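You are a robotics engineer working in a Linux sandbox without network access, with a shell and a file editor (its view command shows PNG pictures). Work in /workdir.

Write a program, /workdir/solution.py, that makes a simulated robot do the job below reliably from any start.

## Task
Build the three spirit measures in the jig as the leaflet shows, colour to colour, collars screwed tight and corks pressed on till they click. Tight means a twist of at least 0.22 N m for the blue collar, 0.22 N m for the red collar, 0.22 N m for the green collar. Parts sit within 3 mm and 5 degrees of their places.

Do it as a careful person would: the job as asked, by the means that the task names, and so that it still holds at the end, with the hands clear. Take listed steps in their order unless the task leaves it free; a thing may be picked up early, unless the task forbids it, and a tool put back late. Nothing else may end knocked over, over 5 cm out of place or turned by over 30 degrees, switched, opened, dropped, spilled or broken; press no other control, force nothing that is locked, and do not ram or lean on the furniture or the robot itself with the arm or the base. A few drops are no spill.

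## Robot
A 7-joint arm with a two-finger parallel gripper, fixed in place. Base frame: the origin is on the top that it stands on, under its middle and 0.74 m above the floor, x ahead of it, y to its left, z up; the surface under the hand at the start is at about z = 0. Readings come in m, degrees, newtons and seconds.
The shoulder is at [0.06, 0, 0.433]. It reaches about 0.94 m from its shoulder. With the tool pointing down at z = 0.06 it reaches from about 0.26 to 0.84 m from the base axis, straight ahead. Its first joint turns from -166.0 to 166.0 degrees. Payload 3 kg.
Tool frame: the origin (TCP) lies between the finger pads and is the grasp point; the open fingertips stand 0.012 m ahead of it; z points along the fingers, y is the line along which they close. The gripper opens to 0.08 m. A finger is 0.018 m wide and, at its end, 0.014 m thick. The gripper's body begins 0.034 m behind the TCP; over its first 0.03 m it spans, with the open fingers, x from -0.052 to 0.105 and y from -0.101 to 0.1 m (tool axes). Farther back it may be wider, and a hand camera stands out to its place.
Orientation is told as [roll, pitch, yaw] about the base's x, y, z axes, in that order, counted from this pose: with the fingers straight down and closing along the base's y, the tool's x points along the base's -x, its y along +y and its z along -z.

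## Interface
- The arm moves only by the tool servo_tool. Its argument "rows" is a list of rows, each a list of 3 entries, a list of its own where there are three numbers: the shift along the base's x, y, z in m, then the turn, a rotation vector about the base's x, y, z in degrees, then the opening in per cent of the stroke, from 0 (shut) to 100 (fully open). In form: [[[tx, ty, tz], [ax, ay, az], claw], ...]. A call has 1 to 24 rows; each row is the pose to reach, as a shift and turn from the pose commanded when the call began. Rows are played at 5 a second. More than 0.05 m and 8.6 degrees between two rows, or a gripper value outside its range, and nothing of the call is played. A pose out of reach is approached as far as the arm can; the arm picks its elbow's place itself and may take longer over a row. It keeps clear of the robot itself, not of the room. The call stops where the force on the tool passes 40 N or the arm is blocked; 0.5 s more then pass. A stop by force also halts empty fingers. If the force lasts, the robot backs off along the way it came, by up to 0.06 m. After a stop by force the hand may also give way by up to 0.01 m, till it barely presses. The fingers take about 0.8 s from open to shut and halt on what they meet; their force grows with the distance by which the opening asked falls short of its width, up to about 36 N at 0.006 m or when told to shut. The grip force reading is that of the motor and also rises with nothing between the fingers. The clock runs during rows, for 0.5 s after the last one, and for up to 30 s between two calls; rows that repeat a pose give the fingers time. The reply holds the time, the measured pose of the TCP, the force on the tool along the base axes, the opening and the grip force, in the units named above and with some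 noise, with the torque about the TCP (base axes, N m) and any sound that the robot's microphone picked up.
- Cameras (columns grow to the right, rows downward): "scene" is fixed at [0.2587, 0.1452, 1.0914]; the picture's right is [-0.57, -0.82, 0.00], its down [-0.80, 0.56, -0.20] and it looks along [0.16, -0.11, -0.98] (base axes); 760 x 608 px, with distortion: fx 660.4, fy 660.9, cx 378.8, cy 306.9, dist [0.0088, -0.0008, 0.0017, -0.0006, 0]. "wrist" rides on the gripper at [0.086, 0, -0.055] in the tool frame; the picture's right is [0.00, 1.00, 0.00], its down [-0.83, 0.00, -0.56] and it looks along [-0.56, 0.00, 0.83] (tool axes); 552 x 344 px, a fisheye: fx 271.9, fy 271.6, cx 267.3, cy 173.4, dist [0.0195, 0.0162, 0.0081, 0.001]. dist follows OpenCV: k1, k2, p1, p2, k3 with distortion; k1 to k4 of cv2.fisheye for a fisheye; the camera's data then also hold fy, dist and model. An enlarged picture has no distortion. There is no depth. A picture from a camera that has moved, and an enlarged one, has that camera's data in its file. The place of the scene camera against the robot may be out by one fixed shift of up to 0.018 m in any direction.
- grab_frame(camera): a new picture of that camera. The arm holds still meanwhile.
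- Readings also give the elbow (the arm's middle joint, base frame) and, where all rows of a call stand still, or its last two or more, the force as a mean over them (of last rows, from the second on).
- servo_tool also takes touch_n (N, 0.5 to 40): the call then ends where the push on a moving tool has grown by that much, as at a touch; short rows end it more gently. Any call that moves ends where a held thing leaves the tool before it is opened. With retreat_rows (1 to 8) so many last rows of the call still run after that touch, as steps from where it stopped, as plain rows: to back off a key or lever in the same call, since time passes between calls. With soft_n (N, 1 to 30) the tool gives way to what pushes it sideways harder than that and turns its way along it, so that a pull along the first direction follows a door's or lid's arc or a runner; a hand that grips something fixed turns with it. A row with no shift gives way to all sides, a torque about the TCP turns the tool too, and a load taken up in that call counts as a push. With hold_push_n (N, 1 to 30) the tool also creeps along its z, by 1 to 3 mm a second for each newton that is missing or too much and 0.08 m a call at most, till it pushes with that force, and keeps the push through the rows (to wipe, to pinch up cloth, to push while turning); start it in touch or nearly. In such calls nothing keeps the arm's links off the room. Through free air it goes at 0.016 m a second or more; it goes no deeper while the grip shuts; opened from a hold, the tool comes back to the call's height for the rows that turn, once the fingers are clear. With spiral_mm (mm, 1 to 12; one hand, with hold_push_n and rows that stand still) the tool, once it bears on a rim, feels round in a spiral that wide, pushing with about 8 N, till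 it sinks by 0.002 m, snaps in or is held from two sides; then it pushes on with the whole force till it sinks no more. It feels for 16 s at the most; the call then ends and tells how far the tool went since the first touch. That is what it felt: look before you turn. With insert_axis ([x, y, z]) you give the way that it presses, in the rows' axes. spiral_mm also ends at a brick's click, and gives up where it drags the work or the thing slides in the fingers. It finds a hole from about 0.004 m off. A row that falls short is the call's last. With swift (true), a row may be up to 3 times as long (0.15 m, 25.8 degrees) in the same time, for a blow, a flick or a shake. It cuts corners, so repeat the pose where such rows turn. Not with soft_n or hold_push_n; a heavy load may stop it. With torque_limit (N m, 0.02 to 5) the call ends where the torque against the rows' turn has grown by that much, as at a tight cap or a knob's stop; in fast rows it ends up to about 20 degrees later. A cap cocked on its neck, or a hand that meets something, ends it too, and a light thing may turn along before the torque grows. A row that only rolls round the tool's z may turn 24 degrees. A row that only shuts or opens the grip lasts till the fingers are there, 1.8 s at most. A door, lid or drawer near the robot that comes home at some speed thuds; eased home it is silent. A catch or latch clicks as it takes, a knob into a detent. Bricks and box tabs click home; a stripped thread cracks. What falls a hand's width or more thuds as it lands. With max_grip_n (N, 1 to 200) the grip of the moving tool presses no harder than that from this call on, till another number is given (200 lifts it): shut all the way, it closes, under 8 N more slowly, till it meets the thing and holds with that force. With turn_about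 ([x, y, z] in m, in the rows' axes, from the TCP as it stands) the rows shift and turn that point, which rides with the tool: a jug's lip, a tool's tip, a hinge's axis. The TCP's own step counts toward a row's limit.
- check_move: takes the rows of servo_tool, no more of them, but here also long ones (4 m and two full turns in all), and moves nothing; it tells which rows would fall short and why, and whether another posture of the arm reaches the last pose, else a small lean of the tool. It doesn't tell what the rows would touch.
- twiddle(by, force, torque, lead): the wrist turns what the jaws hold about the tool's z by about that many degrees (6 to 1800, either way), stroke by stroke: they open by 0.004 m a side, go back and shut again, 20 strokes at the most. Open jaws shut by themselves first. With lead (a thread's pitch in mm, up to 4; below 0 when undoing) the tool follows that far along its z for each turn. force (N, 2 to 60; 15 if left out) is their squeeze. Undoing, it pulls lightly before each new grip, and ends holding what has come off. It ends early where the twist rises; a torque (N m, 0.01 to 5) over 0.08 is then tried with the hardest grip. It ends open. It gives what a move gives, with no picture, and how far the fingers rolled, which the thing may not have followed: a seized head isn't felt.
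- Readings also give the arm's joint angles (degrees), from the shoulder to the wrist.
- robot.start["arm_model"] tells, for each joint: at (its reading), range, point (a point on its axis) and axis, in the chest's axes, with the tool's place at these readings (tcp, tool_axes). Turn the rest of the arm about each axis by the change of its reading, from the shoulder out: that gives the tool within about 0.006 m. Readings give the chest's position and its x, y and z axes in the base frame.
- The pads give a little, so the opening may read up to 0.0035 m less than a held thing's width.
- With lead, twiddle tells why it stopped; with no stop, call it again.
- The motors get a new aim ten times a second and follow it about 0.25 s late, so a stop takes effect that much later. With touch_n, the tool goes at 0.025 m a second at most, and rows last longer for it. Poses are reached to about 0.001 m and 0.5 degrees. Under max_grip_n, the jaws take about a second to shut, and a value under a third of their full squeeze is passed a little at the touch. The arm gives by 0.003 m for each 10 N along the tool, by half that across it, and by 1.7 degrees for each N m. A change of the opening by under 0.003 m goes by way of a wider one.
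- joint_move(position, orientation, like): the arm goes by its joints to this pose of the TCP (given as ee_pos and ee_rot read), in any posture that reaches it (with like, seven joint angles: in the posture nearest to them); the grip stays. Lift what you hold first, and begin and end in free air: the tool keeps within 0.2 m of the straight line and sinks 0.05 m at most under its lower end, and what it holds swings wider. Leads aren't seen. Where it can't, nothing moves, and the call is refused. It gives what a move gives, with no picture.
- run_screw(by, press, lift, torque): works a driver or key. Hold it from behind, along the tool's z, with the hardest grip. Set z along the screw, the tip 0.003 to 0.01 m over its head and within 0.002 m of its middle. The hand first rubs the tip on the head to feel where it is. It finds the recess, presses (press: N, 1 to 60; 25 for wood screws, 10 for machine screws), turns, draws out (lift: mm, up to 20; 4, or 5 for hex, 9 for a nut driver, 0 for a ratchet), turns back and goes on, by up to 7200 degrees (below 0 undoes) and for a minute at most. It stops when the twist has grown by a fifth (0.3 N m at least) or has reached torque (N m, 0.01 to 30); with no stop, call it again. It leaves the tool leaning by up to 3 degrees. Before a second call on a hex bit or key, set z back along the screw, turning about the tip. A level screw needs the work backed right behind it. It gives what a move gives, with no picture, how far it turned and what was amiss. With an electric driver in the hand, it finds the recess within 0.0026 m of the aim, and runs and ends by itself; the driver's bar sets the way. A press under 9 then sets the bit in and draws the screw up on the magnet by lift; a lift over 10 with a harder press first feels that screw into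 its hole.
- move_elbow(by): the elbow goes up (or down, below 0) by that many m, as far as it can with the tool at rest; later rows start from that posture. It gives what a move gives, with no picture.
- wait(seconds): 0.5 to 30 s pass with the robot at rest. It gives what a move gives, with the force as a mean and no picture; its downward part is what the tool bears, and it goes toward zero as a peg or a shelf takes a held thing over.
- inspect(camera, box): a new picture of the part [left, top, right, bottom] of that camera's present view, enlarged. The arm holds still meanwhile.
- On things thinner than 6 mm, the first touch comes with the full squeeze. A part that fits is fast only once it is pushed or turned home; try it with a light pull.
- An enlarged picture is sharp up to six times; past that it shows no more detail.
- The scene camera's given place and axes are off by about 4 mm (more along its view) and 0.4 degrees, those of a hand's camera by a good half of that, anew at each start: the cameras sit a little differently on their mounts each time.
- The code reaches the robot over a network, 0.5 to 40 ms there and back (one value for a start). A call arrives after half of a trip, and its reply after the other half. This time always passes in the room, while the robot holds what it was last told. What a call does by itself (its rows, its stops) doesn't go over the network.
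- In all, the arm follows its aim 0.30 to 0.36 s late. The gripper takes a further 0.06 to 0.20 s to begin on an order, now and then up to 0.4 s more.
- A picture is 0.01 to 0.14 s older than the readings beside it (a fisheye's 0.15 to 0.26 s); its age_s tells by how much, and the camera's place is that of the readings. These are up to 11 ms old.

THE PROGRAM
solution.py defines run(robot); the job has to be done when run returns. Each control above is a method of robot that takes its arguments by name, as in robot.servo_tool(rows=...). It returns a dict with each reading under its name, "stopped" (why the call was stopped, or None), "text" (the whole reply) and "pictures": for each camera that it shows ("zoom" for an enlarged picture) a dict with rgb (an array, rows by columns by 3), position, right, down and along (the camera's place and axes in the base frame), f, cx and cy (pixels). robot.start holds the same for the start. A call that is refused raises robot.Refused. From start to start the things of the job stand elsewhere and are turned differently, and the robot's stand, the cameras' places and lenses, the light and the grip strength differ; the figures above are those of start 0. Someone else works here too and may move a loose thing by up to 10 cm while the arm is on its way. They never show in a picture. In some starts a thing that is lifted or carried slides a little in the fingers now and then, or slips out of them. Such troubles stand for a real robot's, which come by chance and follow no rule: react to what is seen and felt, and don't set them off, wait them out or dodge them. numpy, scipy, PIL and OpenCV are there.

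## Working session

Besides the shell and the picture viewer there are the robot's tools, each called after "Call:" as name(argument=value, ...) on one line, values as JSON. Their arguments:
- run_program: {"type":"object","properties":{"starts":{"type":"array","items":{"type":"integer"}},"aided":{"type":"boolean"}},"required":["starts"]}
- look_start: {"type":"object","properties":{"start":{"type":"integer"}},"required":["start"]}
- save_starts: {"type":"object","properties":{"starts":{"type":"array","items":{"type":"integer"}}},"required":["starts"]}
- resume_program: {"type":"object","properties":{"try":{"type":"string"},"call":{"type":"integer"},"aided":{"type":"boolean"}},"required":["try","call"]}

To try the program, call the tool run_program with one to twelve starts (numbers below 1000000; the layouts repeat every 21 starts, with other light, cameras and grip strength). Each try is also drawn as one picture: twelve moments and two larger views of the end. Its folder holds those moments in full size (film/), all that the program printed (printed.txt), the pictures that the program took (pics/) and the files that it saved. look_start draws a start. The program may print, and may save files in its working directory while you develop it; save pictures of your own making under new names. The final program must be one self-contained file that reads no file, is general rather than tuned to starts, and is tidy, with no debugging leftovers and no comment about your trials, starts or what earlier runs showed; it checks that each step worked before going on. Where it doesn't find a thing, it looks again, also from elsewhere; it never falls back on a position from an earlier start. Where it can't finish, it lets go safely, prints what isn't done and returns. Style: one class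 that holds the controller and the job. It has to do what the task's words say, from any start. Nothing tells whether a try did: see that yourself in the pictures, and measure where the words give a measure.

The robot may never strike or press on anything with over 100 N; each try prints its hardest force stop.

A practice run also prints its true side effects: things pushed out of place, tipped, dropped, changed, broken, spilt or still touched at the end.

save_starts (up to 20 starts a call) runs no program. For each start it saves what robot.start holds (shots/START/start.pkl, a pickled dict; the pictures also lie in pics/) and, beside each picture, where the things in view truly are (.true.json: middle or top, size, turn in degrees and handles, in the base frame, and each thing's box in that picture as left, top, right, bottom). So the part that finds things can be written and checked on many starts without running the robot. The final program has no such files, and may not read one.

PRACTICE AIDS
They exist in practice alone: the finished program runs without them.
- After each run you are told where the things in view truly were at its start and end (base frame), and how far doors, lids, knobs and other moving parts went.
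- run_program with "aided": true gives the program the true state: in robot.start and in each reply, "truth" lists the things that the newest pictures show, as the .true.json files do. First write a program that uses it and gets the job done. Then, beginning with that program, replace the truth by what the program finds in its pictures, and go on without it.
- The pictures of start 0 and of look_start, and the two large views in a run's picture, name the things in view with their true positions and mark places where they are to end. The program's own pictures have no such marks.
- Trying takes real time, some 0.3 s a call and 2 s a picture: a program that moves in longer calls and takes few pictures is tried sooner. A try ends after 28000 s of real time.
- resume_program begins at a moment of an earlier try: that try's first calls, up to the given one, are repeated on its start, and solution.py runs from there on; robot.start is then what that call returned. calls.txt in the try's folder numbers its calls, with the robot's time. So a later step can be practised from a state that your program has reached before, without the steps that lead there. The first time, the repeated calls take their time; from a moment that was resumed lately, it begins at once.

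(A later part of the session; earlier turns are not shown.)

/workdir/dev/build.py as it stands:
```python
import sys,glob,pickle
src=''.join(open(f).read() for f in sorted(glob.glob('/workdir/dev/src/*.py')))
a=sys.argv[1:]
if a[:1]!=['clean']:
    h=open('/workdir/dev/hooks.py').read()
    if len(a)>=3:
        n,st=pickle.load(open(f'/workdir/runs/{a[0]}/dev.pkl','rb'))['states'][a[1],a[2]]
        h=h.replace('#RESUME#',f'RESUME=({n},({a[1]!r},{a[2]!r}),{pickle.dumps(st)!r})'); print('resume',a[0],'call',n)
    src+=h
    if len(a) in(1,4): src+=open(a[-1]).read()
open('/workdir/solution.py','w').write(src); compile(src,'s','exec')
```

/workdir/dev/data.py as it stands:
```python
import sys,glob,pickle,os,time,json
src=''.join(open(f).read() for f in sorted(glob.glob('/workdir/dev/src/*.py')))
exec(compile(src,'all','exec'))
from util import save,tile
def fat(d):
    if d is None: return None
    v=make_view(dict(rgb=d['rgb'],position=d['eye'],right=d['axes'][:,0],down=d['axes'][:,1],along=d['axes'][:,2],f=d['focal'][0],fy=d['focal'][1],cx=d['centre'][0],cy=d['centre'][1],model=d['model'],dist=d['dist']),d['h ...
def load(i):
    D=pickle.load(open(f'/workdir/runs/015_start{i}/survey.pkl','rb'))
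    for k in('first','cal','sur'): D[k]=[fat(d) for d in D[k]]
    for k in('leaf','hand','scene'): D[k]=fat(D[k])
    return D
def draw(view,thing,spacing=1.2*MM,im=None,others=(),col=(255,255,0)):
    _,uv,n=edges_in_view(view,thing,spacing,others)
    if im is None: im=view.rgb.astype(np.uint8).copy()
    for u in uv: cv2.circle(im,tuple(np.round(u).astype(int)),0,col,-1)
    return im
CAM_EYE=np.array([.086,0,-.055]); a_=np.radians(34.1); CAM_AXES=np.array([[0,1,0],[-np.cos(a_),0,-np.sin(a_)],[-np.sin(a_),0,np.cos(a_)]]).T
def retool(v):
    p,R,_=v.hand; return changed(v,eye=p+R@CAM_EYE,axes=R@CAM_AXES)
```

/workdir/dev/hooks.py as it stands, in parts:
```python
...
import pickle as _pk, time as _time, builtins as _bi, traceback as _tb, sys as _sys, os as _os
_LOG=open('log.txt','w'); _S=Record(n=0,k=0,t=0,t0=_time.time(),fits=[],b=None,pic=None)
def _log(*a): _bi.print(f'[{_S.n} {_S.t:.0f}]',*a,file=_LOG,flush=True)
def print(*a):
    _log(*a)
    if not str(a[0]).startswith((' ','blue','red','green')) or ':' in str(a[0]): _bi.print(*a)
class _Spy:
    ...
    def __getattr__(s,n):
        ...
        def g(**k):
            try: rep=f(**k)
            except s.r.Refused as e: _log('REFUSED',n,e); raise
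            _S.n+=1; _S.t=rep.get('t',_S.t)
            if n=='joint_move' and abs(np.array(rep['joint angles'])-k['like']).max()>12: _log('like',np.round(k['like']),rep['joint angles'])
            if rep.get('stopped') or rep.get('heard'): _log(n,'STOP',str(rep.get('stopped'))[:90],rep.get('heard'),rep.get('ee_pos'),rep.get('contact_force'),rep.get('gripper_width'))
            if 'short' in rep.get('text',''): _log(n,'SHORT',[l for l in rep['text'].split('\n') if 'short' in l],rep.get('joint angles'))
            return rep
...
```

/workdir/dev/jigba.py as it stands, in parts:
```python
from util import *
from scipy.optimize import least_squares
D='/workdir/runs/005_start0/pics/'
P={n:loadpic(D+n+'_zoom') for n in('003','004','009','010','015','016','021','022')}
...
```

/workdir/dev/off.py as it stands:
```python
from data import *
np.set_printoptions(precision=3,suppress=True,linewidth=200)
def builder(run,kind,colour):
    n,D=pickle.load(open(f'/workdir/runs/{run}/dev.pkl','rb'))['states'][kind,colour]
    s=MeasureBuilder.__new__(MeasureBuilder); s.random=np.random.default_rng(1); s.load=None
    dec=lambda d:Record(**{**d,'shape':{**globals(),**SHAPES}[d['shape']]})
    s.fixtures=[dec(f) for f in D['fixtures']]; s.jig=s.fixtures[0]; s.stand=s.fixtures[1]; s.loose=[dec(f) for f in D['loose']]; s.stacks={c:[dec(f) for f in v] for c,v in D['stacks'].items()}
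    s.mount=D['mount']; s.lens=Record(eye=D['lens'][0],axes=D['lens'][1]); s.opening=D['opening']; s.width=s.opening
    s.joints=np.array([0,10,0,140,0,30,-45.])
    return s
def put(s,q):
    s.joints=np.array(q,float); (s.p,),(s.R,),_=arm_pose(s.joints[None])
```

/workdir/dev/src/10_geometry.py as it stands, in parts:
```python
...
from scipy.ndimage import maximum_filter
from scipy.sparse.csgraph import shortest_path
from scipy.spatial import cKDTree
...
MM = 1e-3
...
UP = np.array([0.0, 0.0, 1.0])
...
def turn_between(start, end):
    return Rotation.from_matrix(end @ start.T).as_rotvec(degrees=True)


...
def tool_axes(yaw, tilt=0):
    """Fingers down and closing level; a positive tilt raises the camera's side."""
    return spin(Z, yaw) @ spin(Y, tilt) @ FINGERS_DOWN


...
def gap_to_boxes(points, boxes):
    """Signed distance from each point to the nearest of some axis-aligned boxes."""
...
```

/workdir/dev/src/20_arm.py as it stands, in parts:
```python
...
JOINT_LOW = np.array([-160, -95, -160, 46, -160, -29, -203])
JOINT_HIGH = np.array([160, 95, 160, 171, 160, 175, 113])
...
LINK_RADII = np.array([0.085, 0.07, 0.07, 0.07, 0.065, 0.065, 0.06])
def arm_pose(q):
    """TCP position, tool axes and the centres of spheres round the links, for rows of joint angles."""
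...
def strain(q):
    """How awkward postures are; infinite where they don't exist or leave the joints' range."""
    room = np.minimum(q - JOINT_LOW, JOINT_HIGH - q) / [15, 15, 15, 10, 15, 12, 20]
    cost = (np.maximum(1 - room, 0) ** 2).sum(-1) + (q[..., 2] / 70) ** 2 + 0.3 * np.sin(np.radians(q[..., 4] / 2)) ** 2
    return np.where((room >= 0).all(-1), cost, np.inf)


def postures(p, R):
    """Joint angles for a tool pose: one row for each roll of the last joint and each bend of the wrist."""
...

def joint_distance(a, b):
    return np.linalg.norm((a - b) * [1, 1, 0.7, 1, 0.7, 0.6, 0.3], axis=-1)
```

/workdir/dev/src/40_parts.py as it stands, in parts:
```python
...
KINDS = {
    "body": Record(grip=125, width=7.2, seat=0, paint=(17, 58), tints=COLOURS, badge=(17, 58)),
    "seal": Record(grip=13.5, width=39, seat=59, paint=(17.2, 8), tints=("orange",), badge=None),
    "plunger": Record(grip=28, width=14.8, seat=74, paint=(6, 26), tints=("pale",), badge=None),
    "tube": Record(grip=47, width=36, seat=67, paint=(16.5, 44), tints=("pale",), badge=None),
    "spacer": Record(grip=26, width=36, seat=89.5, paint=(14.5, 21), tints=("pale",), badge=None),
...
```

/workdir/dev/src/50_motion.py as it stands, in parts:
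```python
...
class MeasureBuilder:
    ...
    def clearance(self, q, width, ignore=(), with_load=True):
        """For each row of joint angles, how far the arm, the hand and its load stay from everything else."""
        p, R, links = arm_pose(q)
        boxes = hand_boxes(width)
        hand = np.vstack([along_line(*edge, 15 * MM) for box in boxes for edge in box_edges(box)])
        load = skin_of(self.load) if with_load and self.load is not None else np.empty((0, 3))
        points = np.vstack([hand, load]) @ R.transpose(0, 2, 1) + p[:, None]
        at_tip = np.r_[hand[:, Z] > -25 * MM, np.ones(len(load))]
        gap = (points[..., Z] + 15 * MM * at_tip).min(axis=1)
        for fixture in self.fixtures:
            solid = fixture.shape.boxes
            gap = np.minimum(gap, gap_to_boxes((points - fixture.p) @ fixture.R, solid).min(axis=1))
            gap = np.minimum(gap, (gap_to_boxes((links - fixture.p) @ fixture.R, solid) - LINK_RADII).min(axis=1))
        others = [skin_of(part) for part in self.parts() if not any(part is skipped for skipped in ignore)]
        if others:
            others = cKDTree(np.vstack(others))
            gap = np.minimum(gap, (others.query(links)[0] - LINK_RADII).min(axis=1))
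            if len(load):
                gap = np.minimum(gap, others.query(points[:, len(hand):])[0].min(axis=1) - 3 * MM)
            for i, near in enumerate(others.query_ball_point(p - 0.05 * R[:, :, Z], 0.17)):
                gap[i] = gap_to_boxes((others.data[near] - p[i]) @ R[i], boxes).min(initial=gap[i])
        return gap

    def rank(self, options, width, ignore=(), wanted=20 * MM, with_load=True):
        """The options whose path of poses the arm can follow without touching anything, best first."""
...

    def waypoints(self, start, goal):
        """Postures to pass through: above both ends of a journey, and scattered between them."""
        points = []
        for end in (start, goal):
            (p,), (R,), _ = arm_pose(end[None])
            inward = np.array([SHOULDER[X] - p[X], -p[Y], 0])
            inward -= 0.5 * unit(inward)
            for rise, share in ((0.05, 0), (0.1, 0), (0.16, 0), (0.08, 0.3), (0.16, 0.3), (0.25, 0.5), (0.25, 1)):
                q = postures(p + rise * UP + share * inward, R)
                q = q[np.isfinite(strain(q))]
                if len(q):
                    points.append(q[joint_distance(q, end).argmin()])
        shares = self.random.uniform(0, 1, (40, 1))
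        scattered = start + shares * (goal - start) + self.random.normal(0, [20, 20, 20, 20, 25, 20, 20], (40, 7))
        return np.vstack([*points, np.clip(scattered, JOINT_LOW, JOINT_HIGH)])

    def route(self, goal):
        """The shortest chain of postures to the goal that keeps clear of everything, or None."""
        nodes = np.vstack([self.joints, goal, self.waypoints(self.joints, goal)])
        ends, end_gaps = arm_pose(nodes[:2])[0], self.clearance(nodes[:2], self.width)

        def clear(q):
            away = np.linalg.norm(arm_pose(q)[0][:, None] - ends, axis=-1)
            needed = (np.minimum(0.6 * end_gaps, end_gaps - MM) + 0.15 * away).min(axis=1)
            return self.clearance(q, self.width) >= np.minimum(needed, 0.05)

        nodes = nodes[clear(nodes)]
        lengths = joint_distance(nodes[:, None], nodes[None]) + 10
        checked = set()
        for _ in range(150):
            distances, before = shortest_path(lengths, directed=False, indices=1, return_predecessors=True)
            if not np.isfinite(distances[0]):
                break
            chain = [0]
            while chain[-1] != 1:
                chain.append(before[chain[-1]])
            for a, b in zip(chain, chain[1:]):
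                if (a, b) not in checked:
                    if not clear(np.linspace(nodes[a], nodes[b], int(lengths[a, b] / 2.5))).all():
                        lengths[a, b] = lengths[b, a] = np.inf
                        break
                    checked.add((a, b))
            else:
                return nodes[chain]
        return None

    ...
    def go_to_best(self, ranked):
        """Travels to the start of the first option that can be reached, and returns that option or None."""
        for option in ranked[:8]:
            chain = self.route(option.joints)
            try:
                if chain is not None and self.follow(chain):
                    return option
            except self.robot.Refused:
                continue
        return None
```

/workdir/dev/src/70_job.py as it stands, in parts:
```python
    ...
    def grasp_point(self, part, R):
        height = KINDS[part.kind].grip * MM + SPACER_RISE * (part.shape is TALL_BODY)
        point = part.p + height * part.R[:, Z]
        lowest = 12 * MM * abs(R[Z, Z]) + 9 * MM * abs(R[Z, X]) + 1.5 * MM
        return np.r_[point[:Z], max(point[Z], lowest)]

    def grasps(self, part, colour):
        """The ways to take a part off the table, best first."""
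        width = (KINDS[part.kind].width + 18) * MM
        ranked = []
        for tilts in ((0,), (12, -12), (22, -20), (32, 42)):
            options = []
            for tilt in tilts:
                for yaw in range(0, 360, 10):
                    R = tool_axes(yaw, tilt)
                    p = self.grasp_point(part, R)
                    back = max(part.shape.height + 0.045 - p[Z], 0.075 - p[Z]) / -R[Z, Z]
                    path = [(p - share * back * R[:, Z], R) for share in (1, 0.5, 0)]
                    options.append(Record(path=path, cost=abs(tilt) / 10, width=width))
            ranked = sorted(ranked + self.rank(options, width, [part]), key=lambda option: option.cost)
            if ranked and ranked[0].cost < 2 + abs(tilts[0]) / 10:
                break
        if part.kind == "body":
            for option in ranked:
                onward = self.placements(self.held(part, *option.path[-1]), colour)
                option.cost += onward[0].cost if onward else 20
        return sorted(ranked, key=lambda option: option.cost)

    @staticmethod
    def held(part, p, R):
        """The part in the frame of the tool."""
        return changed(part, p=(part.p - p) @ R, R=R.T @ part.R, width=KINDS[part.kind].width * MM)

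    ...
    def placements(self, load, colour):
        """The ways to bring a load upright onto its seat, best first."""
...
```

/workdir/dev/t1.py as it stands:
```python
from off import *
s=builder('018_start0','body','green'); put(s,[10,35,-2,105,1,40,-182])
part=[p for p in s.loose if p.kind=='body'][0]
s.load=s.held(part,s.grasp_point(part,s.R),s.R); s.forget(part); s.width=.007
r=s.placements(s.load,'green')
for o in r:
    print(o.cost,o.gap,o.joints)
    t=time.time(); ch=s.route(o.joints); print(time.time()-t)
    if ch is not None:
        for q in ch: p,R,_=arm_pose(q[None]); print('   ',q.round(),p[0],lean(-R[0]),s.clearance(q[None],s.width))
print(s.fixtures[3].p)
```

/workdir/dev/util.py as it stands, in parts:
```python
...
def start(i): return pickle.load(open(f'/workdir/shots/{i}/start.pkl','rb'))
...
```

```bash
cd /workdir/dev && python - <<'E'
f='src/10_geometry.py'; s=open(f).read()
s=s.replace("from scipy.sparse.csgraph","from scipy.optimize import least_squares\nfrom scipy.sparse.csgraph")
open(f,'w').write(s)
f='src/20_arm.py'; s=open(f).read()
s=s.replace('''def joint_distance(a, b):''','''def lifted(q, rise):
    """The posture near q that has the tool higher up, turned as little as the joints allow."""
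    (p,), (R,), _ = arm_pose(q[None])

    def misfit(trial):
        (there,), (axes,), _ = arm_pose(trial[None])
        return np.r_[(there - p - rise * UP) / 0.01, turn_between(R, axes) / 5, (trial - q) / 30]

    return least_squares(misfit, np.clip(q, JOINT_LOW, JOINT_HIGH), bounds=(JOINT_LOW, JOINT_HIGH), ftol=0.01).x


def joint_distance(a, b):''')
open(f,'w').write(s)
f='src/50_motion.py'; s=open(f).read()
a=s.index('    def waypoints('); b=s.index('    def route(')
s=s[:a]+'''    def waypoints(self, start, goal):
        """Postures to pass through: above both ends of a journey, and scattered between them."""
        ladders = [[start], [goal]]
        for ladder in ladders:
            for rise in (0.04, 0.05, 0.06, 0.08):
                ladder.append(lifted(ladder[-1], rise))
        first, last = ladders[0][-1], ladders[1][-1]
        scattered = first + self.random.uniform(0, 1, (300, 1)) * (last - first) + self.random.normal(0, 20, (300, 7))
        scattered = np.clip(scattered, JOINT_LOW, JOINT_HIGH)
        steepest = np.argsort(arm_pose(scattered)[1][:, Z, Z])[:25]
        return np.vstack([ladders[0][1:], ladders[1][1:], scattered[steepest]])

'''+s[b:]
s=s.replace('''        for fixture in self.fixtures:
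            solid = fixture.shape.boxes
            gap = np.minimum(gap, gap_to_boxes((points - fixture.p) @ fixture.R, solid).min(axis=1))
            gap = np.minimum(gap, (gap_to_boxes((links - fixture.p) @ fixture.R, solid) - LINK_RADII).min(axis=1))
''','''        for fixture in self.fixtures:
            solid = fixture.shape.boxes
            gap = np.minimum(gap, (gap_to_boxes((links - fixture.p) @ fixture.R, solid) - LINK_RADII).min(axis=1))
            near = gap_to_boxes((p - fixture.p) @ fixture.R, solid) < 0.25
            gap[near] = np.minimum(gap[near], gap_to_boxes((points[near] - fixture.p) @ fixture.R, solid).min(axis=1))
''')
open(f,'w').write(s)
f='hooks.py'; s=open(f).read()
s=s.replace("_log('REFUSED',n,e); raise","_log('REFUSED',n,e,_S.q,np.round(k.get('like',0))); raise")
s=s.replace("_S.t=rep.get('t',_S.t)","_S.t=rep.get('t',_S.t); _S.q=rep.get('joint angles')")
s=s.replace("b=None,pic=None)","b=None,q=None)")
open(f,'w').write(s)
E
python t1.py; python - <<'E'
import pickle
d=pickle.load(open('/workdir/shots/0/start.pkl','rb')); print(d['arm_model'])
E
```

```text
1.6642164492346916 0.020955312426069725 [  26.869   17.198  -44.118  149.236 -146.58   -21.18   -68.   ]
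9.25040578842163
    [  10.   35.   -2.  105.    1.   40. -182.] [0.701 0.091 0.197] 0.5046526691281079 [0.084]
    [  21.    6.   11.  119.  -19.   61. -178.] [0.548 0.251 0.38 ] 16.094781199243897 [0.171]
    [  -3.   -7.  -38.  167. -148.    1.  -60.] [ 0.287 -0.118  0.199] 19.668310297925082 [0.035]
    [  27.   17.  -44.  149. -147.  -21.  -68.] [ 0.333 -0.042  0.178] 0.5046526691281079 [0.031]
1.7366971527471742 0.030904187414062076 [ -42.788   17.297   42.043  148.54   148.646  -21.56  -173.   ]
1.3336176872253418
    [  10.   35.   -2.  105.    1.   40. -182.] [0.701 0.091 0.197] 0.5046526691281079 [0.084]
    [ -50.   11.   48.  148.  159.  -27. -183.] [ 0.333 -0.042  0.217] 1.33282894791639 [0.064]
    [ -43.   17.   42.  149.  149.  -22. -173.] [ 0.333 -0.042  0.178] 0.5046526691266636 [0.031]
[ 0.582 -0.154  0.   ]
{'at': [-57.63, -11.1, -0.14, 146.54, -0.04, 44.55, -57.75], 'range': [[-164.0, 164.0], [-99.0, 99.0], [-164.0, 164.0], [6.0, 174.0], [-164.0, 164.0], [-33.0, 179.0], [-209.0, 119.0]], 'point': [[0.06, 0.0, 0.0], [0.06, 0.0, 0.0], [0.0274, 0.0514, 0.3101], [0.0706, -0.0171, 0.326], [0.2457, -0.2947, 0.1103], [0.2457, -0.2947, 0.1103], [0.2927, -0.3691, 0.0033]], 'axis': [[0.0, 0.0, 1.0], [0.8446, 0.5353, 0.0], [-0.1031, 0.1626, 0.9813], [0.8459, 0.5333, 0.0005], [0.3745, -0.5933, -0.7126], [0.8456, 0.5338, 0.0], [0.0, 0.0, -1.0]], 'slides': [False, False, False, False, False, False, False], 'tcp': [0.2927, -0.3691, -0.0967], 'tool_axes': [[-1.0, -0.0003, 0.0], [-0.0003, 1.0, 0.0], [0.0, 0.0, -1.0]]}
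```

```bash
cd /workdir/dev && cat > t2.py <<'E'
from off import *
for z in np.arange(0.30,0.0,-0.02):
    row=''
    for d in np.arange(0.17,0.36,0.01):
        c=min(strain(postures(np.array([0.06+d,0,z]),tool_axes(y))).min() for y in (0,90,180,270))
        row+=' %4.1f'%c if np.isfinite(c) else '    .'
    print('%.2f'%z,row)
print('    ',''.join(' %4.2f'%d for d in np.arange(0.17,0.36,0.01)))
print('same roll for z in [.13,.24]')
for d in np.arange(0.19,0.33,0.01):
    q=np.stack([postures(np.array([0.06+d,0,z]),tool_axes(90)) for z in (.24,.19,.13)]); c=strain(q).max(0); print('%.2f'%d,c.min().round(1),q[0,c.argmin()].round(),q[-1,c.argmin()].round())
E
python t2.py
```

```text
0.30     .    .    .    .    .    .    .    .    .    .  2.0  1.7  1.5  1.2  0.9  0.6  0.3  0.2  0.1
0.28     .    .    .    .    .    .    .    .    .    .  2.5  2.0  1.7  1.4  1.1  0.7  0.5  0.3  0.1
0.26     .    .    .    .    .    .    .    .    .    .    .  2.2  1.9  1.6  1.2  0.8  0.5  0.3  0.2
0.24   2.3  2.1  2.1  2.1  2.3  2.5  2.8  3.4    .    .    .  2.4  2.0  1.7  1.4  0.9  0.6  0.4  0.2
0.22   1.8  1.7  1.7  1.8  2.0  2.2  2.4  2.5  2.4  2.3  2.3  2.2  2.2  1.9  1.5  0.9  0.6  0.4  0.2
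0.20   1.8  1.8  1.8  2.0  1.9  1.7  1.6  1.5  1.4  1.4  1.4  1.4  1.5  1.5  1.6  0.9  0.6  0.4  0.2
0.18   2.2  1.7  1.4  1.2  1.0  0.9  0.9  0.8  0.8  0.8  0.8  0.9  0.9  1.0  1.1  1.1  0.6  0.3  0.1
0.16   1.0  0.8  0.6  0.6  0.5  0.5  0.5  0.5  0.5  0.5  0.5  0.5  0.6  0.6  0.7  0.6  0.4  0.2  0.1
0.14   0.7  0.5  0.4  0.3  0.3  0.3  0.4  0.4  0.4  0.4  0.4  0.4  0.4  0.4  0.3  0.2  0.2  0.1  0.0
0.12   0.5  0.4  0.3  0.3  0.3  0.2  0.2  0.2  0.2  0.2  0.2  0.2  0.1  0.1  0.1  0.1  0.1  0.0  0.0
0.10   0.4  0.3  0.3  0.3  0.3  0.3  0.2  0.2  0.2  0.2  0.2  0.2  0.2  0.1  0.1  0.1  0.0  0.0  0.0
0.08   0.4  0.3  0.3  0.3  0.3  0.3  0.3  0.3  0.2  0.2  0.2  0.2  0.2  0.2  0.1  0.0  0.0  0.0  0.0
0.06   0.3  0.3  0.3  0.3  0.3  0.3  0.3  0.3  0.3  0.3  0.2  0.2  0.2  0.1  0.0  0.0  0.0  0.0  0.0
0.04   0.3  0.3  0.3  0.3  0.3  0.3  0.3  0.3  0.3  0.3  0.3  0.2  0.1  0.0  0.0  0.0  0.0  0.0  0.0
0.02   0.4  0.3  0.3  0.3  0.3  0.3  0.3  0.3  0.3  0.3  0.3  0.3  0.2  0.1  0.0  0.0  0.0  0.0  0.0
      0.17 0.18 0.19 0.20 0.21 0.22 0.23 0.24 0.25 0.26 0.27 0.28 0.29 0.30 0.31 0.32 0.33 0.34 0.35
same roll for z in [.13,.24]
0.19 2.1 [ -64.  -17.   53.  165. -152.  -28.   52.] [  -6.   15.   -6.  162. -153.   -3.   52.]
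0.20 2.1 [ -69.  -16.   58.  163. -151.  -29.   52.] [  -3.   16.   -7.  160. -153.   -4.   52.]
0.21 2.3 [ -72.  -14.   62.  161. -153.  -29.   55.] [  -1.   17.   -9.  158. -154.   -6.   55.]
0.22 2.6 [ -76.  -13.   67.  159. -155.  -29.   58.] [   1.   18.   -9.  156. -156.   -7.   58.]
0.23 2.9 [ -81.  -11.   73.  157. -157.  -29.   61.] [   2.   19.  -10.  154. -158.   -8.   61.]
0.24 3.4 [ -87.  -10.   80.  155. -159.  -29.   64.] [   3.   20.  -10.  152. -160.   -9.   64.]
0.25 inf [ -82.   36.   98.  159.  122.  -44. -203.] [ -11.   19.   25.  157.  126.  -10. -203.]
0.26 inf [ -80.   37.   96.  158.  121.  -45. -203.] [ -15.   21.   29.  155.  125.  -12. -203.]
0.27 inf [ -78.   39.   94.  156.  120.  -46. -203.] [ -18.   22.   32.  153.  124.  -14. -203.]
0.28 2.6 [ -60.  -76.   83.  170.   81.   77. -140.] [  13.   13.    3.  167.   66.   -1. -140.]
0.29 2.2 [ -62.  -72.   83.  169.   80.   74. -140.] [  23.   14.   -7.  165.   67.    2. -140.]
0.30 2.0 [ -64.  -69.   83.  167.   79.   71. -140.] [  32.   15.  -15.  164.   67.    4. -140.]
0.31 1.8 [ -66.  -67.   84.  165.   78.   70. -140.] [  39.   16.  -22.  162.   67.    7. -140.]
0.32 0.9 [  2. -16.  -2. 171.  -1.  25. -89.] [ -0.  13.  -0. 167.  -1.  -0. -89.]
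0.33 0.6 [  2. -14.  -3. 169.  -1.  25. -89.] [ -0.  14.   0. 166.  -1.   1. -89.]
```

```bash
cd /workdir/dev && python - <<'E'
f='src/50_motion.py'; s=open(f).read()
s=s.replace("for option in ranked[:8]:","for option in (ranked[:5] * 4)[:10]:")
s=s.replace("for _ in range(150):","for _ in range(80):")
open(f,'w').write(s)
f='src/70_job.py'; s=open(f).read()
a=s.index('    def grasps('); b=s.index('    @staticmethod')
s=s[:a]+'''    def grasps(self, part, colour):
        """The ways to take a part off the table, best first; it counts how well it can then be put in place."""
        width = (KINDS[part.kind].width + 18) * MM
        ranked = []
        for tilt in (0, 12, -12, 22, -20, 32, 42):
            options, onward = [], None
            for yaw in range(0, 360, 10):
                R = tool_axes(yaw, tilt)
                p = self.grasp_point(part, R)
                if onward is None or part.kind == "body":
                    onward = self.placements(self.held(part, p, R), colour)
                back = max(part.shape.height + 0.045 - p[Z], 0.075 - p[Z]) / -R[Z, Z]
                path = [(p - share * back * R[:, Z], R) for share in (1, 0.5, 0)]
                options.append(Record(path=path, cost=abs(tilt) / 10 + (onward[0].cost if onward else 30), width=width))
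            ranked = sorted(ranked + self.rank(options, width, [part]), key=lambda option: option.cost)
            if ranked and ranked[0].cost < 4 + abs(tilt) / 10:
                break
        return ranked

'''+s[b:]
open(f,'w').write(s)
E
python build.py 018_start0 body green
```

```text
resume 018_start0 call 89
```

Call:
resume_program(try="018_start0", call=89)

```text
start 0: the program ran to its end; ended at 1616 s after 702 calls; force stops 0; side effects: none; picture: runs/019_start0/film.png
truly, at the start (base frame, m): blue valve body middle [0.66, 0.263, 0.075], turned 61.0 degrees; seal ring middle [0.453, -0.079, 0.004], turned 134.0 degrees; plunger middle [0.832, 0.21, 0.013], turned 18.0 degrees; sight tube middle [0.273, -0.138, 0.022], turned -71.0 degrees; red valve body middle [0.614, 0.185, 0.082], turned -105.0 degrees; seal ring middle [0.563, 0.032, 0.004], turned 152.0 degrees; plunger middle [0.503, -0.003, 0.013], turned -3.0 degrees; sight tube middle [0.332, -0.256, 0.022], turned -150.0 degrees; spacer ring middle [0.171, -0.242, 0.011], turned 8.0 degrees; green valve body middle [0.697, 0.098, 0.075], turned 35.0 degrees; seal ring middle [0.486, 0.267, 0.004], turned 146.0 degrees; plunger middle [0.412, 0.194, 0.013], turned -152.0 degrees; sight tube middle [0.294, -0.326, 0.022], turned 22.0 degrees; blue collar middle [0.313, 0.169, 0.007], turned 29.0 degrees; blue cork middle [0.422, -0.171, 0.015], turned -133.0 degrees; red collar middle [0.532, -0.127, 0.007], turned 142.0 degrees
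truly, at the end (base frame, m): blue valve body middle [0.466, 0.092, 0.083], turned 46.0 degrees; seal ring middle [0.466, 0.092, 0.071], turned 93.0 degrees; plunger middle [0.333, -0.043, 0.095], turned -156.0 degrees; sight tube middle [0.466, 0.092, 0.097], turned 95.0 degrees; red valve body middle [0.4, 0.025, 0.09], turned -134.0 degrees; seal ring middle [0.399, 0.025, 0.071], turned 168.0 degrees; plunger middle [0.466, 0.092, 0.095], turned 33.0 degrees; sight tube middle [0.399, 0.024, 0.097], turned -63.0 degrees; spacer ring middle [0.4, 0.025, 0.123], turned -125.0 degrees; green valve body middle [0.333, -0.043, 0.083], turned 46.0 degrees; seal ring middle [0.332, -0.042, 0.071], turned -82.0 degrees; plunger middle [0.399, 0.025, 0.095], turned -148.0 degrees; sight tube middle [0.332, -0.043, 0.097], turned -15.0 degrees; blue collar middle [0.466, 0.092, 0.126], turned -21.0 degrees; blue cork middle [0.466, 0.092, 0.149], turned -78.0 degrees; red collar middle [0.4, 0.025, 0.141], turned 128.0 degrees
real 1314 s cpu 145
```

```bash
cd /workdir && grep -v "twiddle [0-9]" runs/019_start0/log.txt | grep -v "recognise\|sight_part" | cut -c1-190 | sed 's/stopped in row \([0-9]*\): the force on the tool changed by as much as was asked; the command[a-z ]*/touch/' | head -150
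```

```text
[90 0] blue body 171.6
[90 0] red body 171.6
[90 0] green body 171.6
[90 0] ===== green body call 90
[92 178]     way fetch 36 cost 2.0 gap 80 tilt 0 [  10   35   -2  105    1   40 -182]
[105 208]     way deliver 2 cost 1.6 gap 22 tilt 0 [  24   17  -41  149 -147  -21  -68]
[107 209]     fit002 measure_load body p [ -1.3   0.  125.7] d [-0.4  0.   0.6] rot [ 0.3 -0.1 -1.7] sup 0.73
[121 225] servo_tool STOP touchNone [0.3329, -0.0427, 0.1332] [-0.4, -1.3, 1.1] 0.0069
[121 225]   body touched True short -0.5 None
[125 229]     fit003 check_seat body p [332.1 -42.8   7.8] d [-0.6 -1.  -0.2] rot [0.3 0.3 0.3] sup 0.68
[125 229]     fit004 measure_body body p [332.5 -42.8   8. ] d [-0.3 -1.   0. ] rot [ 0.2 -0.   0.4] sup 0.65
[125 229]   seat [-0.6 -1.  -0.2] lean 0.4 support 0.68
[125 229] blue seal 229.2
[125 229] ===== blue seal call 125
[127 237]     way fetch 18 cost 4.1 gap 17 tilt 12 [  -4   33  -13  138 -113    0  -32]
[136 256]     way deliver 27 cost 1.9 gap 45 tilt 12 [  3   9  10 149 -27  29 -47]
[138 258]     fit006 measure_load seal p [-4.   0.3 16. ] d [-0.7  0.3  0.2] rot [ 0.3 -0.1 -0. ] sup 0.83
[138 258]     fit007 measure_body body p [466.5  91.6   8. ] d [0.3 0.4 0. ] rot [-0.   0.1  0.1] sup 0.73
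[141 263]   seal touched False short 0.2 None
[151 274]     fit008 check_seat seal p [466.6  92.   65.4] d [-0.4  0.3 -1.6] rot [-0.3 -0.5  0. ] sup 0.91
[151 274]   seat [-0.4  0.3 -1.6] lean 0.4 support 0.91
[151 274] red seal 274.1
[151 274] ===== red seal call 151
[153 282]     way fetch 12 cost 3.8 gap 16 tilt 12 [  2  39   2 121  -5  32  -2]
[162 299]     way deliver 36 cost 2.4 gap 32 tilt 12 [  0  -2   5 160  -7  33 -14]
[164 300]     fit010 measure_load seal p [-3.4  0.3 15.1] d [-0.2  0.3  0.7] rot [ 0.3  0.2 -0. ] sup 0.80
[164 300]     fit011 measure_body body p [399.3  25.    8. ] d [0.6 0.  0. ] rot [ 0.1  0.2 -0.1] sup 0.75
[167 306]   seal touched False short 1.4 None
[173 312]     fit012 check_seat seal p [399.3  25.3  66.1] d [-0.2  0.3 -0.9] rot [-0.2  0.5 -0. ] sup 0.89
[173 312]   seat [-0.2  0.3 -0.9] lean 0.7 support 0.89
[173 312] green seal 312.2
[173 312] ===== green seal call 173
[175 318]     way fetch 36 cost 3.9 gap 16 tilt 0 [ 27  36   4 131 -10  13 -20]
[184 337] REFUSED joint_move it found no way there; nothing moved [24.5, 13.5, -11.4, 141.2, -57.8, 4.9, -27.3] [  23.    5.  -28.  146. -110.  -12.  -31.]
[187 342]     way deliver 27 cost 3.3 gap 38 tilt 0 [  29   16  -47  149 -150  -23  -50]
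[189 344]     fit014 measure_load seal p [-0.6  0.3 14.5] d [-0.3  0.3  0.4] rot [ 0.2  0.1 -0. ] sup 0.83
[189 344]     fit015 measure_body body p [332.3 -42.8   8. ] d [-0.1  0.   0. ] rot [-0.1 -0.1  0.3] sup 0.67
[192 349]   seal touched False short -0.8 None
[197 354]     fit016 check_seat seal p [332.1 -42.9  65.8] d [-0.2 -0.1 -1.2] rot [-0.  -0.1 -0. ] sup 0.90
[197 354]   seat [-0.2 -0.1 -1.2] lean 0.2 support 0.90
[197 354] blue plunger 354.5
[197 354] ===== blue plunger call 197
[202 370]     way fetch 7 cost 3.3 gap 19 tilt 12 [-10  33   7 136   8  21  28]
[211 385]     way deliver 27 cost 0.7 gap 40 tilt 12 [  6   9   6 145   4  38  13]
[213 386]     fit018 measure_load plunger p [-5.4  0.3 28.8] d [-0.2  0.3  0.2] rot [ 0.  -0.1 -0. ] sup 0.85
[213 386]     fit019 measure_body body p [467.2  91.6   8. ] d [ 0.7 -0.   0. ] rot [-0.2  0.2 -0.2] sup 0.69
[230 408]   plunger touched False short 0.3 None
[243 422]     fit020 check_seat plunger p [467.3  91.7  79.6] d [-0.6 -0.3 -2.4] rot [ 0.5 -1.   0. ] sup 0.67
[243 422]   seat [-0.6 -0.3 -2.4] lean 0.5 support 0.67
[243 422] red plunger 422.0
[243 422] ===== red plunger call 243
[244 426] like [ 29.   0.   0. 156.  -0.  23.  39.] [16.7, 0.3, 12.4, 156.1, -0.5, 22.7, 39.6]
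[245 428]     way fetch 22 cost 1.8 gap 20 tilt 0 [ 29  30   0 149  -1   1  40]
[255 445]     way deliver 36 cost 1.7 gap 41 tilt 0 [  9  -7  -5 167  -2  21  10]
[257 446]     fit022 measure_load plunger p [-0.9  0.3 28.6] d [-1.3  0.3  0.7] rot [0.2 0.  0. ] sup 0.82
[257 446]     fit023 measure_body body p [399.6  25.2   8. ] d [0.3 0.2 0. ] rot [-0.1 -0.1 -0.4] sup 0.83
[261 454]   plunger touched False short -1.1 None
[280 474]     fit024 check_seat plunger p [399.5  25.5  82.7] d [-0.3  0.2  0.7] rot [-0.  -0.5 -0. ] sup 0.85
[280 474]   seat [-0.3  0.2  0.7] lean 0.4 support 0.85
[280 474] green plunger 474.1
[280 474] ===== green plunger call 280
[283 486]     way fetch 10 cost 4.0 gap 29 tilt 22 [  17   67   -2   74  -13   19 -152]
[293 504]     way deliver 28 cost 1.7 gap 16 tilt 22 [ 10  -6 -18 164  -9  44  -5]
[295 506]     fit026 measure_load plunger p [-10.1   0.2  27.9] d [1.1 0.2 1.4] rot [ 0.1 -0.2  0. ] sup 0.74
[295 506]     fit027 measure_body body p [332.8 -42.8   8. ] d [0.5 0.  0. ] rot [ 0.   0.1 -0.1] sup 0.72
[297 511]   plunger touched False short 0.8 None
[312 527]     fit028 check_seat plunger p [332.4 -42.8  82.7] d [-0.4  0.   0.7] rot [-0.2 -0.4 -0. ] sup 0.89
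[312 527]   seat [-0.4  0.   0.7] lean 0.4 support 0.89
[312 527] blue tube 527.3
[312 527] ===== blue tube call 312
[313 533] like [  0.  -1.  -9. 165.  53.  19.  10.] [13.0, -0.6, -21.6, 165.0, 52.8, 19.1, 10.3]
[315 536]     way fetch 25 cost 1.3 gap 22 tilt 0 [ -8  26  -6 156 121   3  16]
[328 559]     way deliver 27 cost 0.7 gap 28 tilt 1 [ 14   3  -1 152   0  26  -2]
[330 560]     fit030 measure_load tube p [-0.9  0.3 51.5] d [-0.8  0.3  4. ] rot [ 0.1 -1.6 -0. ] sup 0.49
[330 560]     fit031 measure_body body p [467.3  91.7   8. ] d [0.2 0.1 0. ] rot [-0.1 -0.  -0.4] sup 0.64
[332 566] servo_tool STOP touchNone [0.4684, 0.0915, 0.127] [0.0, 0.5, 0.5] 0.0344
[332 566]   tube touched True short 0.5 None
[336 571]     fit032 check_seat tube p [468.3  91.3  73.5] d [ 0.4 -0.8 -1.5] rot [ 0.5 -1.2 -0. ] sup 0.67
[336 571]   seat [ 0.4 -0.8 -1.5] lean 0.7 support 0.67
[336 571] red tube 570.7
[336 571] ===== red tube call 336
[339 578]     way fetch 36 cost 1.5 gap 20 tilt 0 [-41  26   1 155  13  -1   7]
[350 596]     way deliver 36 cost 1.4 gap 32 tilt 0 [  5 -12  -1 167  -1  25 -20]
[352 597]     fit034 measure_load tube p [-0.9  0.2 48.3] d [-0.5  0.2  0.8] rot [0.2 0.1 0. ] sup 0.51
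[352 597]     fit035 measure_body body p [399.8  25.3   8. ] d [0.2 0.1 0. ] rot [ 0.1 -0.1  0.1] sup 0.77
[362 612]   tube touched False short 1.5 None
[367 617]     fit036 check_seat tube p [400.1  25.2  73.6] d [ 0.4  0.  -1.4] rot [-0.1 -0.1  0. ] sup 0.63
[367 617]   seat [ 0.4  0.  -1.4] lean 0.2 support 0.63
[367 617] green tube 617.3
[367 617] ===== green tube call 367
[370 624]     way fetch 36 cost 3.9 gap 50 tilt 0 [-49  27  -2 150  17   3 -17]
[381 644]     way deliver 27 cost 3.3 gap 38 tilt 0 [-70  14  69 149 152 -29 -62]
[383 646]     fit038 measure_load tube p [ 0.1 -0.1 48.8] d [-0.3 -0.1  1. ] rot [ 0.3 -0.  -0. ] sup 0.51
[383 646]     fit039 measure_body body p [332.9 -43.    8. ] d [ 0.2 -0.2  0. ] rot [ 0.  -0.1 -0. ] sup 0.63
[394 662] servo_tool STOP touchNone [0.3329, -0.044, 0.1282] [-0.1, -0.4, 0.9] 0.0346
[394 662]   tube touched True short 2.4 None
[405 674]     fit040 check_seat tube p [332.6 -43.6  73.8] d [-0.4 -0.5 -1.2] rot [ 0.1 -0.  -0. ] sup 0.66
[405 674]   seat [-0.4 -0.5 -1.2] lean 0.1 support 0.66
[405 674] red spacer 673.8
[405 674] ===== red spacer call 405
[407 680]     way fetch 31 cost 2.0 gap 27 tilt 0 [-58  31   3 147 142  -3 -77]
[417 699]     way deliver 36 cost 1.2 gap 30 tilt 0 [  -6   -7   12  167    5   20 -104]
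[419 700]     fit042 measure_load spacer p [-0.6  0.4 27.3] d [-0.1  0.4  0.6] rot [ 0.1  0.  -0. ] sup 0.85
[419 700]     fit043 measure_body body p [399.6  25.4   8. ] d [-0.3  0.1  0. ] rot [ 0.1 -0.1 -0.1] sup 0.60
[427 712]   spacer touched False short 1.1 None
[432 718]     fit044 check_seat spacer p [399.2  25.3 111.6] d [-0.1  0.2 -0.9] rot [-0.1 -0.1 -0. ] sup 0.85
[432 718]   seat [-0.1  0.2 -0.9] lean 0.2 support 0.85
[432 718] blue collar 717.6
[432 718] ===== blue collar call 432
[435 725]     way fetch 36 cost 0.9 gap 16 tilt 0 [  30   28    8  164   18  -13 -110]
[446 745]     way deliver 30 cost 0.2 gap 31 tilt 1 [ 20   8  -7 152   2  20 -83]
[448 746]     fit046 measure_load collar p [-0.2  0.3 15.2] d [-0.3  0.3  0.5] rot [ 0.1  0.2 -0. ] sup 0.74
[448 746]     fit047 measure_body body p [466.6  91.8   8. ] d [-0.7  0.1  0. ] rot [ 0.  -0.3 -0.2] sup 0.60
[453 754] servo_tool STOP touchNone [0.468, 0.0923, 0.1373] [0.6, -0.2, 0.8] 0.0421
[453 754]   collar touched True short 3.1 None
[457 763]     way tighten 8 cost 4.2 gap 40 tilt 0 [ -47   17   52  151  -37   23 -191]
[528 993] twiddle STOP the twist at the wrist rose to the torque asked for None [0.4669, 0.0928, 0.1331] [-0.9, -0.3, 0.2] 0.0653
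[531 996]     fit048 check_seat collar p [466.7  92.2 118.8] d [-0.3 -0.2 -0.2] rot [ 0.4 -0.8 -0. ] sup 0.65
[531 996]   seat [-0.3 -0.2 -0.2] lean 0.6 support 0.65
[531 996] red collar 995.5
[531 996] ===== red collar call 531
[534 1006]     way fetch 8 cost 1.5 gap 17 tilt 0 [-22  35   4 134 -13  11  25]
[543 1024]     way deliver 36 cost 0.7 gap 33 tilt 0 [  1  -4   4 167   1  17  19]
[545 1026]     fit050 measure_load collar p [ 0.   0.4 14.3] d [-0.6  0.4  0.6] rot [0.2 0.3 0. ] sup 0.78
[545 1026]     fit051 measure_body body p [400.   25.1   8. ] d [ 0.4 -0.2  0. ] rot [-0.   0.2  0.1] sup 0.54
[550 1034] servo_tool STOP touchNone [0.3991, 0.0241, 0.1513] [0.0, -1.0, 0.2] 0.0426
[550 1034]   collar touched True short 3.0 None
[553 1041]     way tighten 19 cost 1.9 gap 34 tilt 0 [ 10  -3  -6 167  -1  16 -35]
[585 1176] twiddle STOP the twist at the wrist rose to the torque asked for None [0.4, 0.0249, 0.1468] [0.4, 0.8, 0.3] 0.0653
[588 1179]     fit052 check_seat collar p [400.1  24.6 133.1] d [ 0.1 -0.3 -0.9] rot [-0.1  0.2 -0. ] sup 0.60
[588 1179]   seat [ 0.1 -0.3 -0.9] lean 0.2 support 0.60
[588 1179] green collar 1179.2
[588 1179] ===== green collar call 588
[591 1188]     way fetch 36 cost 2.7 gap 16 tilt 0 [-77  28   0 157   1  -6  43]
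[601 1208]     way deliver 30 cost 1.9 gap 30 tilt 0 [-50  16  49 149 149 -23  31]
[603 1210]     fit054 measure_load collar p [ 0.2  0.3 15.2] d [-0.3  0.3  0.5] rot [ 0.2 -0.  -0. ] sup 0.81
[603 1210]     fit055 measure_body body p [332.5 -42.8   8. ] d [-0.4  0.1  0. ] rot [ 0.  -0.1  0. ] sup 0.63
[607 1216] servo_tool STOP touchNone [0.3312, -0.0422, 0.1374] [0.6, -1.4, 1.6] 0.043
[607 1216]   collar touched True short 3.2 None
[611 1228]     way tighten 9 cost 4.8 gap 39 tilt 0 [ -55   19   57  151  139  -24 -191]
[687 1463] twiddle STOP the twist at the wrist rose to the torque asked for None [0.3321, -0.0424, 0.1324] [-0.1, -0.4, 0.2] 0.0651
[690 1465]     fit056 check_seat collar p [332.3 -42.3 118.7] d [ 0.1  0.8 -0.3] rot [-0.5  0.6  0. ] sup 0.64
[690 1465]   seat [ 0.1  0.8 -0.3] lean 0.6 support 0.64
[690 1465] blue cork 1465.2
[690 1465] ===== blue cork call 690
[694 1476]     way fetch 36 cost 1.5 gap 22 tilt 0 [ -16   30   -2  148   34    2 -122]
[703 1492]     way deliver 36 cost 0.3 gap 22 tilt 0 [   6    6    7  153   -2   22 -110]
[705 1493]     fit058 measure_load cork p [-0.   0.3 27.8] d [-0.4  0.3  1. ] rot [0.3 0.1 0. ] sup 0.99
[705 1493]     fit059 measure_body body p [465.9  92.4   8. ] d [-0.7  0.5  0. ] rot [-0.1 -0.3  0. ] sup 0.58
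[722 1514] servo_tool STOP touch[0.4658, 0.0926, 0.1606] [-0.3, -0.7, 0.0] 0.0177
```

View /workdir/runs/019_start0/film.png

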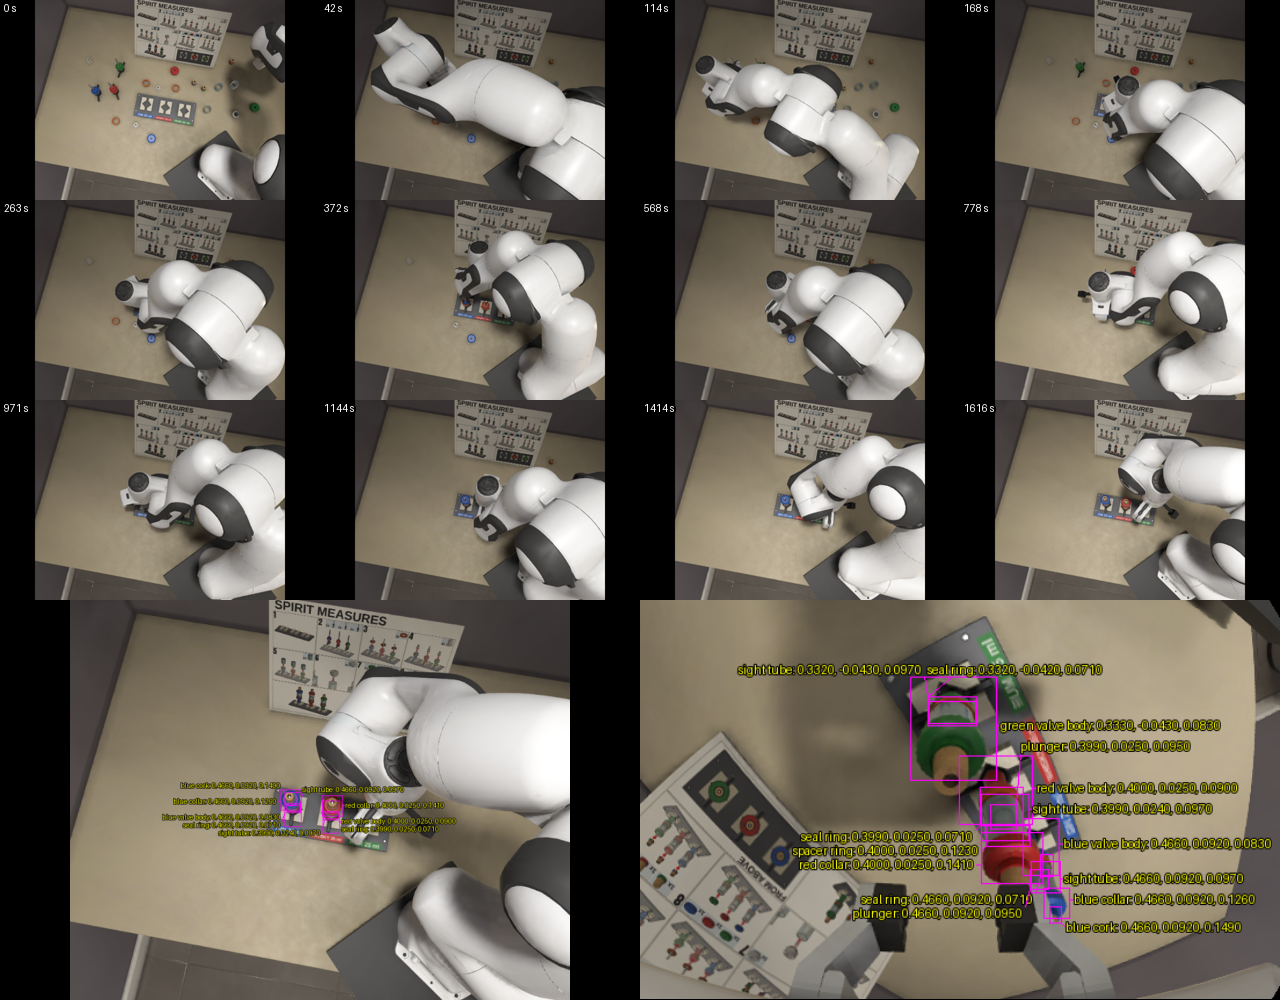

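```bash
cd /workdir && tail -32 runs/019_start0/log.txt | grep -v "recognise\|sight_part" | cut -c1-190 | sed 's/stopped in row \([0-9]*\): the force on the tool changed by as much as was asked; the command[a-z ]*/touch/'; grep "twiddle [0-9]" runs/019_start0/log.txt | cut -c1-330 | awk 'NR<=3 || (NR>=13 && NR<=24)'; cat runs/019_start0/printed.txt | tail -5
```

```text
[703 1492]     way deliver 36 cost 0.3 gap 22 tilt 0 [   6    6    7  153   -2   22 -110]
[705 1493]     fit058 measure_load cork p [-0.   0.3 27.8] d [-0.4  0.3  1. ] rot [0.3 0.1 0. ] sup 0.99
[705 1493]     fit059 measure_body body p [465.9  92.4   8. ] d [-0.7  0.5  0. ] rot [-0.1 -0.3  0. ] sup 0.58
[722 1514] servo_tool STOP touch[0.4658, 0.0926, 0.1606] [-0.3, -0.7, 0.0] 0.0177
[722 1514]   cork touched True short -0.1 snap
[726 1518]     fit060 check_seat cork p [465.7  92.6 132.3] d [ 0.  -0.7 -0.7] rot [ 0.6  0.1 -0. ] sup 0.85
[726 1518]   seat [ 0.  -0.7 -0.7] lean 0.2 support 0.85
[726 1518] red cork 1518.5
[726 1518] ===== red cork call 726
[728 1527]     way fetch 13 cost 0.9 gap 29 tilt 0 [ -41   38   -6  127   14   16 -110]
[741 1548]     way deliver 36 cost 0.8 gap 45 tilt 0 [   0   -7    4  167    2   21 -152]
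[743 1550]     fit062 measure_load cork p [-0.2  0.3 27.5] d [-0.5  0.3  1.6] rot [ 0.1 -0.1 -0. ] sup 0.95
[743 1550]     fit063 measure_body body p [399.4  24.9   8. ] d [-0.5 -0.2  0. ] rot [-0.1 -0.1  0. ] sup 0.52
[753 1563] servo_tool STOP None snap [0.3996, 0.0252, 0.1756] [-0.3, -1.1, 3.5] 0.0185
[753 1563]   cork touched False short 0.1 snap
[757 1567]     fit064 check_seat cork p [399.   24.9 147.8] d [-0.2  0.1 -0.2] rot [ 0.1  0.1 -0. ] sup 0.85
[757 1567]   seat [-0.2  0.1 -0.2] lean 0.1 support 0.85
[757 1567] green cork 1566.7
[757 1567] ===== green cork call 757
[759 1573]     way fetch 36 cost 2.7 gap 26 tilt 0 [ -32   29    1  156    3   -4 -155]
[772 1595]     way deliver 36 cost 2.3 gap 37 tilt 0 [ -57   15   56  149  150  -25 -170]
[774 1597]     fit066 measure_load cork p [-0.3  0.3 27.5] d [-0.2  0.3  1. ] rot [0.2 0.1 0. ] sup 0.94
[774 1597]     fit067 measure_body body p [333.1 -42.5   8. ] d [0.5 0.3 0. ] rot [-0.2  0.1 -0.1] sup 0.55
[785 1611] servo_tool STOP touch[0.3324, -0.0432, 0.1603] [0.1, 0.6, -1.1] 0.0185
[785 1611]   cork touched True short -0.2 snap
[789 1614]     fit068 check_seat cork p [333.3 -42.5 132.7] d [ 0.4 -0.2 -0.3] rot [ 0.  0. -0.] sup 0.90
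[789 1614]   seat [ 0.4 -0.2 -0.3] lean 0.1 support 0.90
[461 775]   twiddle 70 [0.4675 0.0921 0.1349] [0.0, 0.0, 160.0] [0.01, 0.0, 0.0] 0.0663 ['fingers rolled: 70.0']
[463 786]   twiddle 70 [0.4668 0.0919 0.1352] [-0.1, 0.3, 159.9] [0.05, 0.01, -0.01] 0.0654 ['fingers rolled: 70.0']
[465 798]   twiddle 70 [0.4676 0.0919 0.1349] [0.2, -0.1, 160.2] [0.01, -0.01, 0.03] 0.0639 ['fingers rolled: 70.0']
[516 944]   twiddle 70 [0.467  0.0924 0.1318] [0.0, 0.0, 159.8] [0.0, -0.01, 0.03] 0.0651 ['fingers rolled: 70.0']
[521 959]   twiddle 70 [0.4673 0.0922 0.1324] [-0.2, -0.2, 159.8] [0.01, 0.03, -0.01] 0.0652 ['fingers rolled: 70.0']
[524 971]   twiddle 70 [0.4671 0.0925 0.1319] [0.3, 0.2, 160.1] [0.0, 0.0, -0.01] 0.0641 ['fingers rolled: 70.0']
[528 993]   twiddle 70 [0.4669 0.0928 0.1331] [0.2, 0.0, -155.6] [-0.01, -0.01, -0.02] 0.0653 ['fingers rolled: 43.0', 'stopped: the twist at the wrist rose to the torque asked for']
[558 1055]   twiddle 140 [0.4005 0.0245 0.1492] [0.0, -0.1, -100.2] [-0.04, 0.01, -0.02] 0.0654 ['fingers rolled: 140.0']
[560 1069]   twiddle 140 [0.3994 0.0246 0.1496] [-0.1, -0.1, -100.2] [-0.02, 0.0, -0.03] 0.0653 ['fingers rolled: 140.0']
[562 1083]   twiddle 140 [0.3991 0.0237 0.1502] [0.1, 0.0, -99.8] [0.03, 0.0, -0.02] 0.0642 ['fingers rolled: 140.0']
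[567 1100]   twiddle 140 [0.3997 0.0238 0.149 ] [0.0, -0.1, -99.7] [0.02, 0.0, -0.02] 0.0653 ['fingers rolled: 140.0']
[572 1118]   twiddle 140 [0.4    0.024  0.1481] [0.0, 0.0, -100.3] [0.03, -0.02, -0.02] 0.0653 ['fingers rolled: 140.0']
[581 1140]   twiddle 140 [0.3996 0.0243 0.1484] [0.1, 0.1, -99.9] [-0.01, -0.01, 0.01] 0.0643 ['fingers rolled: 140.0']
[583 1154]   twiddle 140 [0.3992 0.0242 0.1488] [0.2, -0.2, -100.0] [0.01, 0.04, -0.03] 0.0663 ['fingers rolled: 140.0']
[585 1176]   twiddle 140 [0.4    0.0249 0.1468] [-0.3, 0.1, -37.3] [0.0, 0.0, -0.01] 0.0653 ['fingers rolled: 97.0', 'stopped: the twist at the wrist rose to the torque asked for']
real 1314 s cpu 145
```

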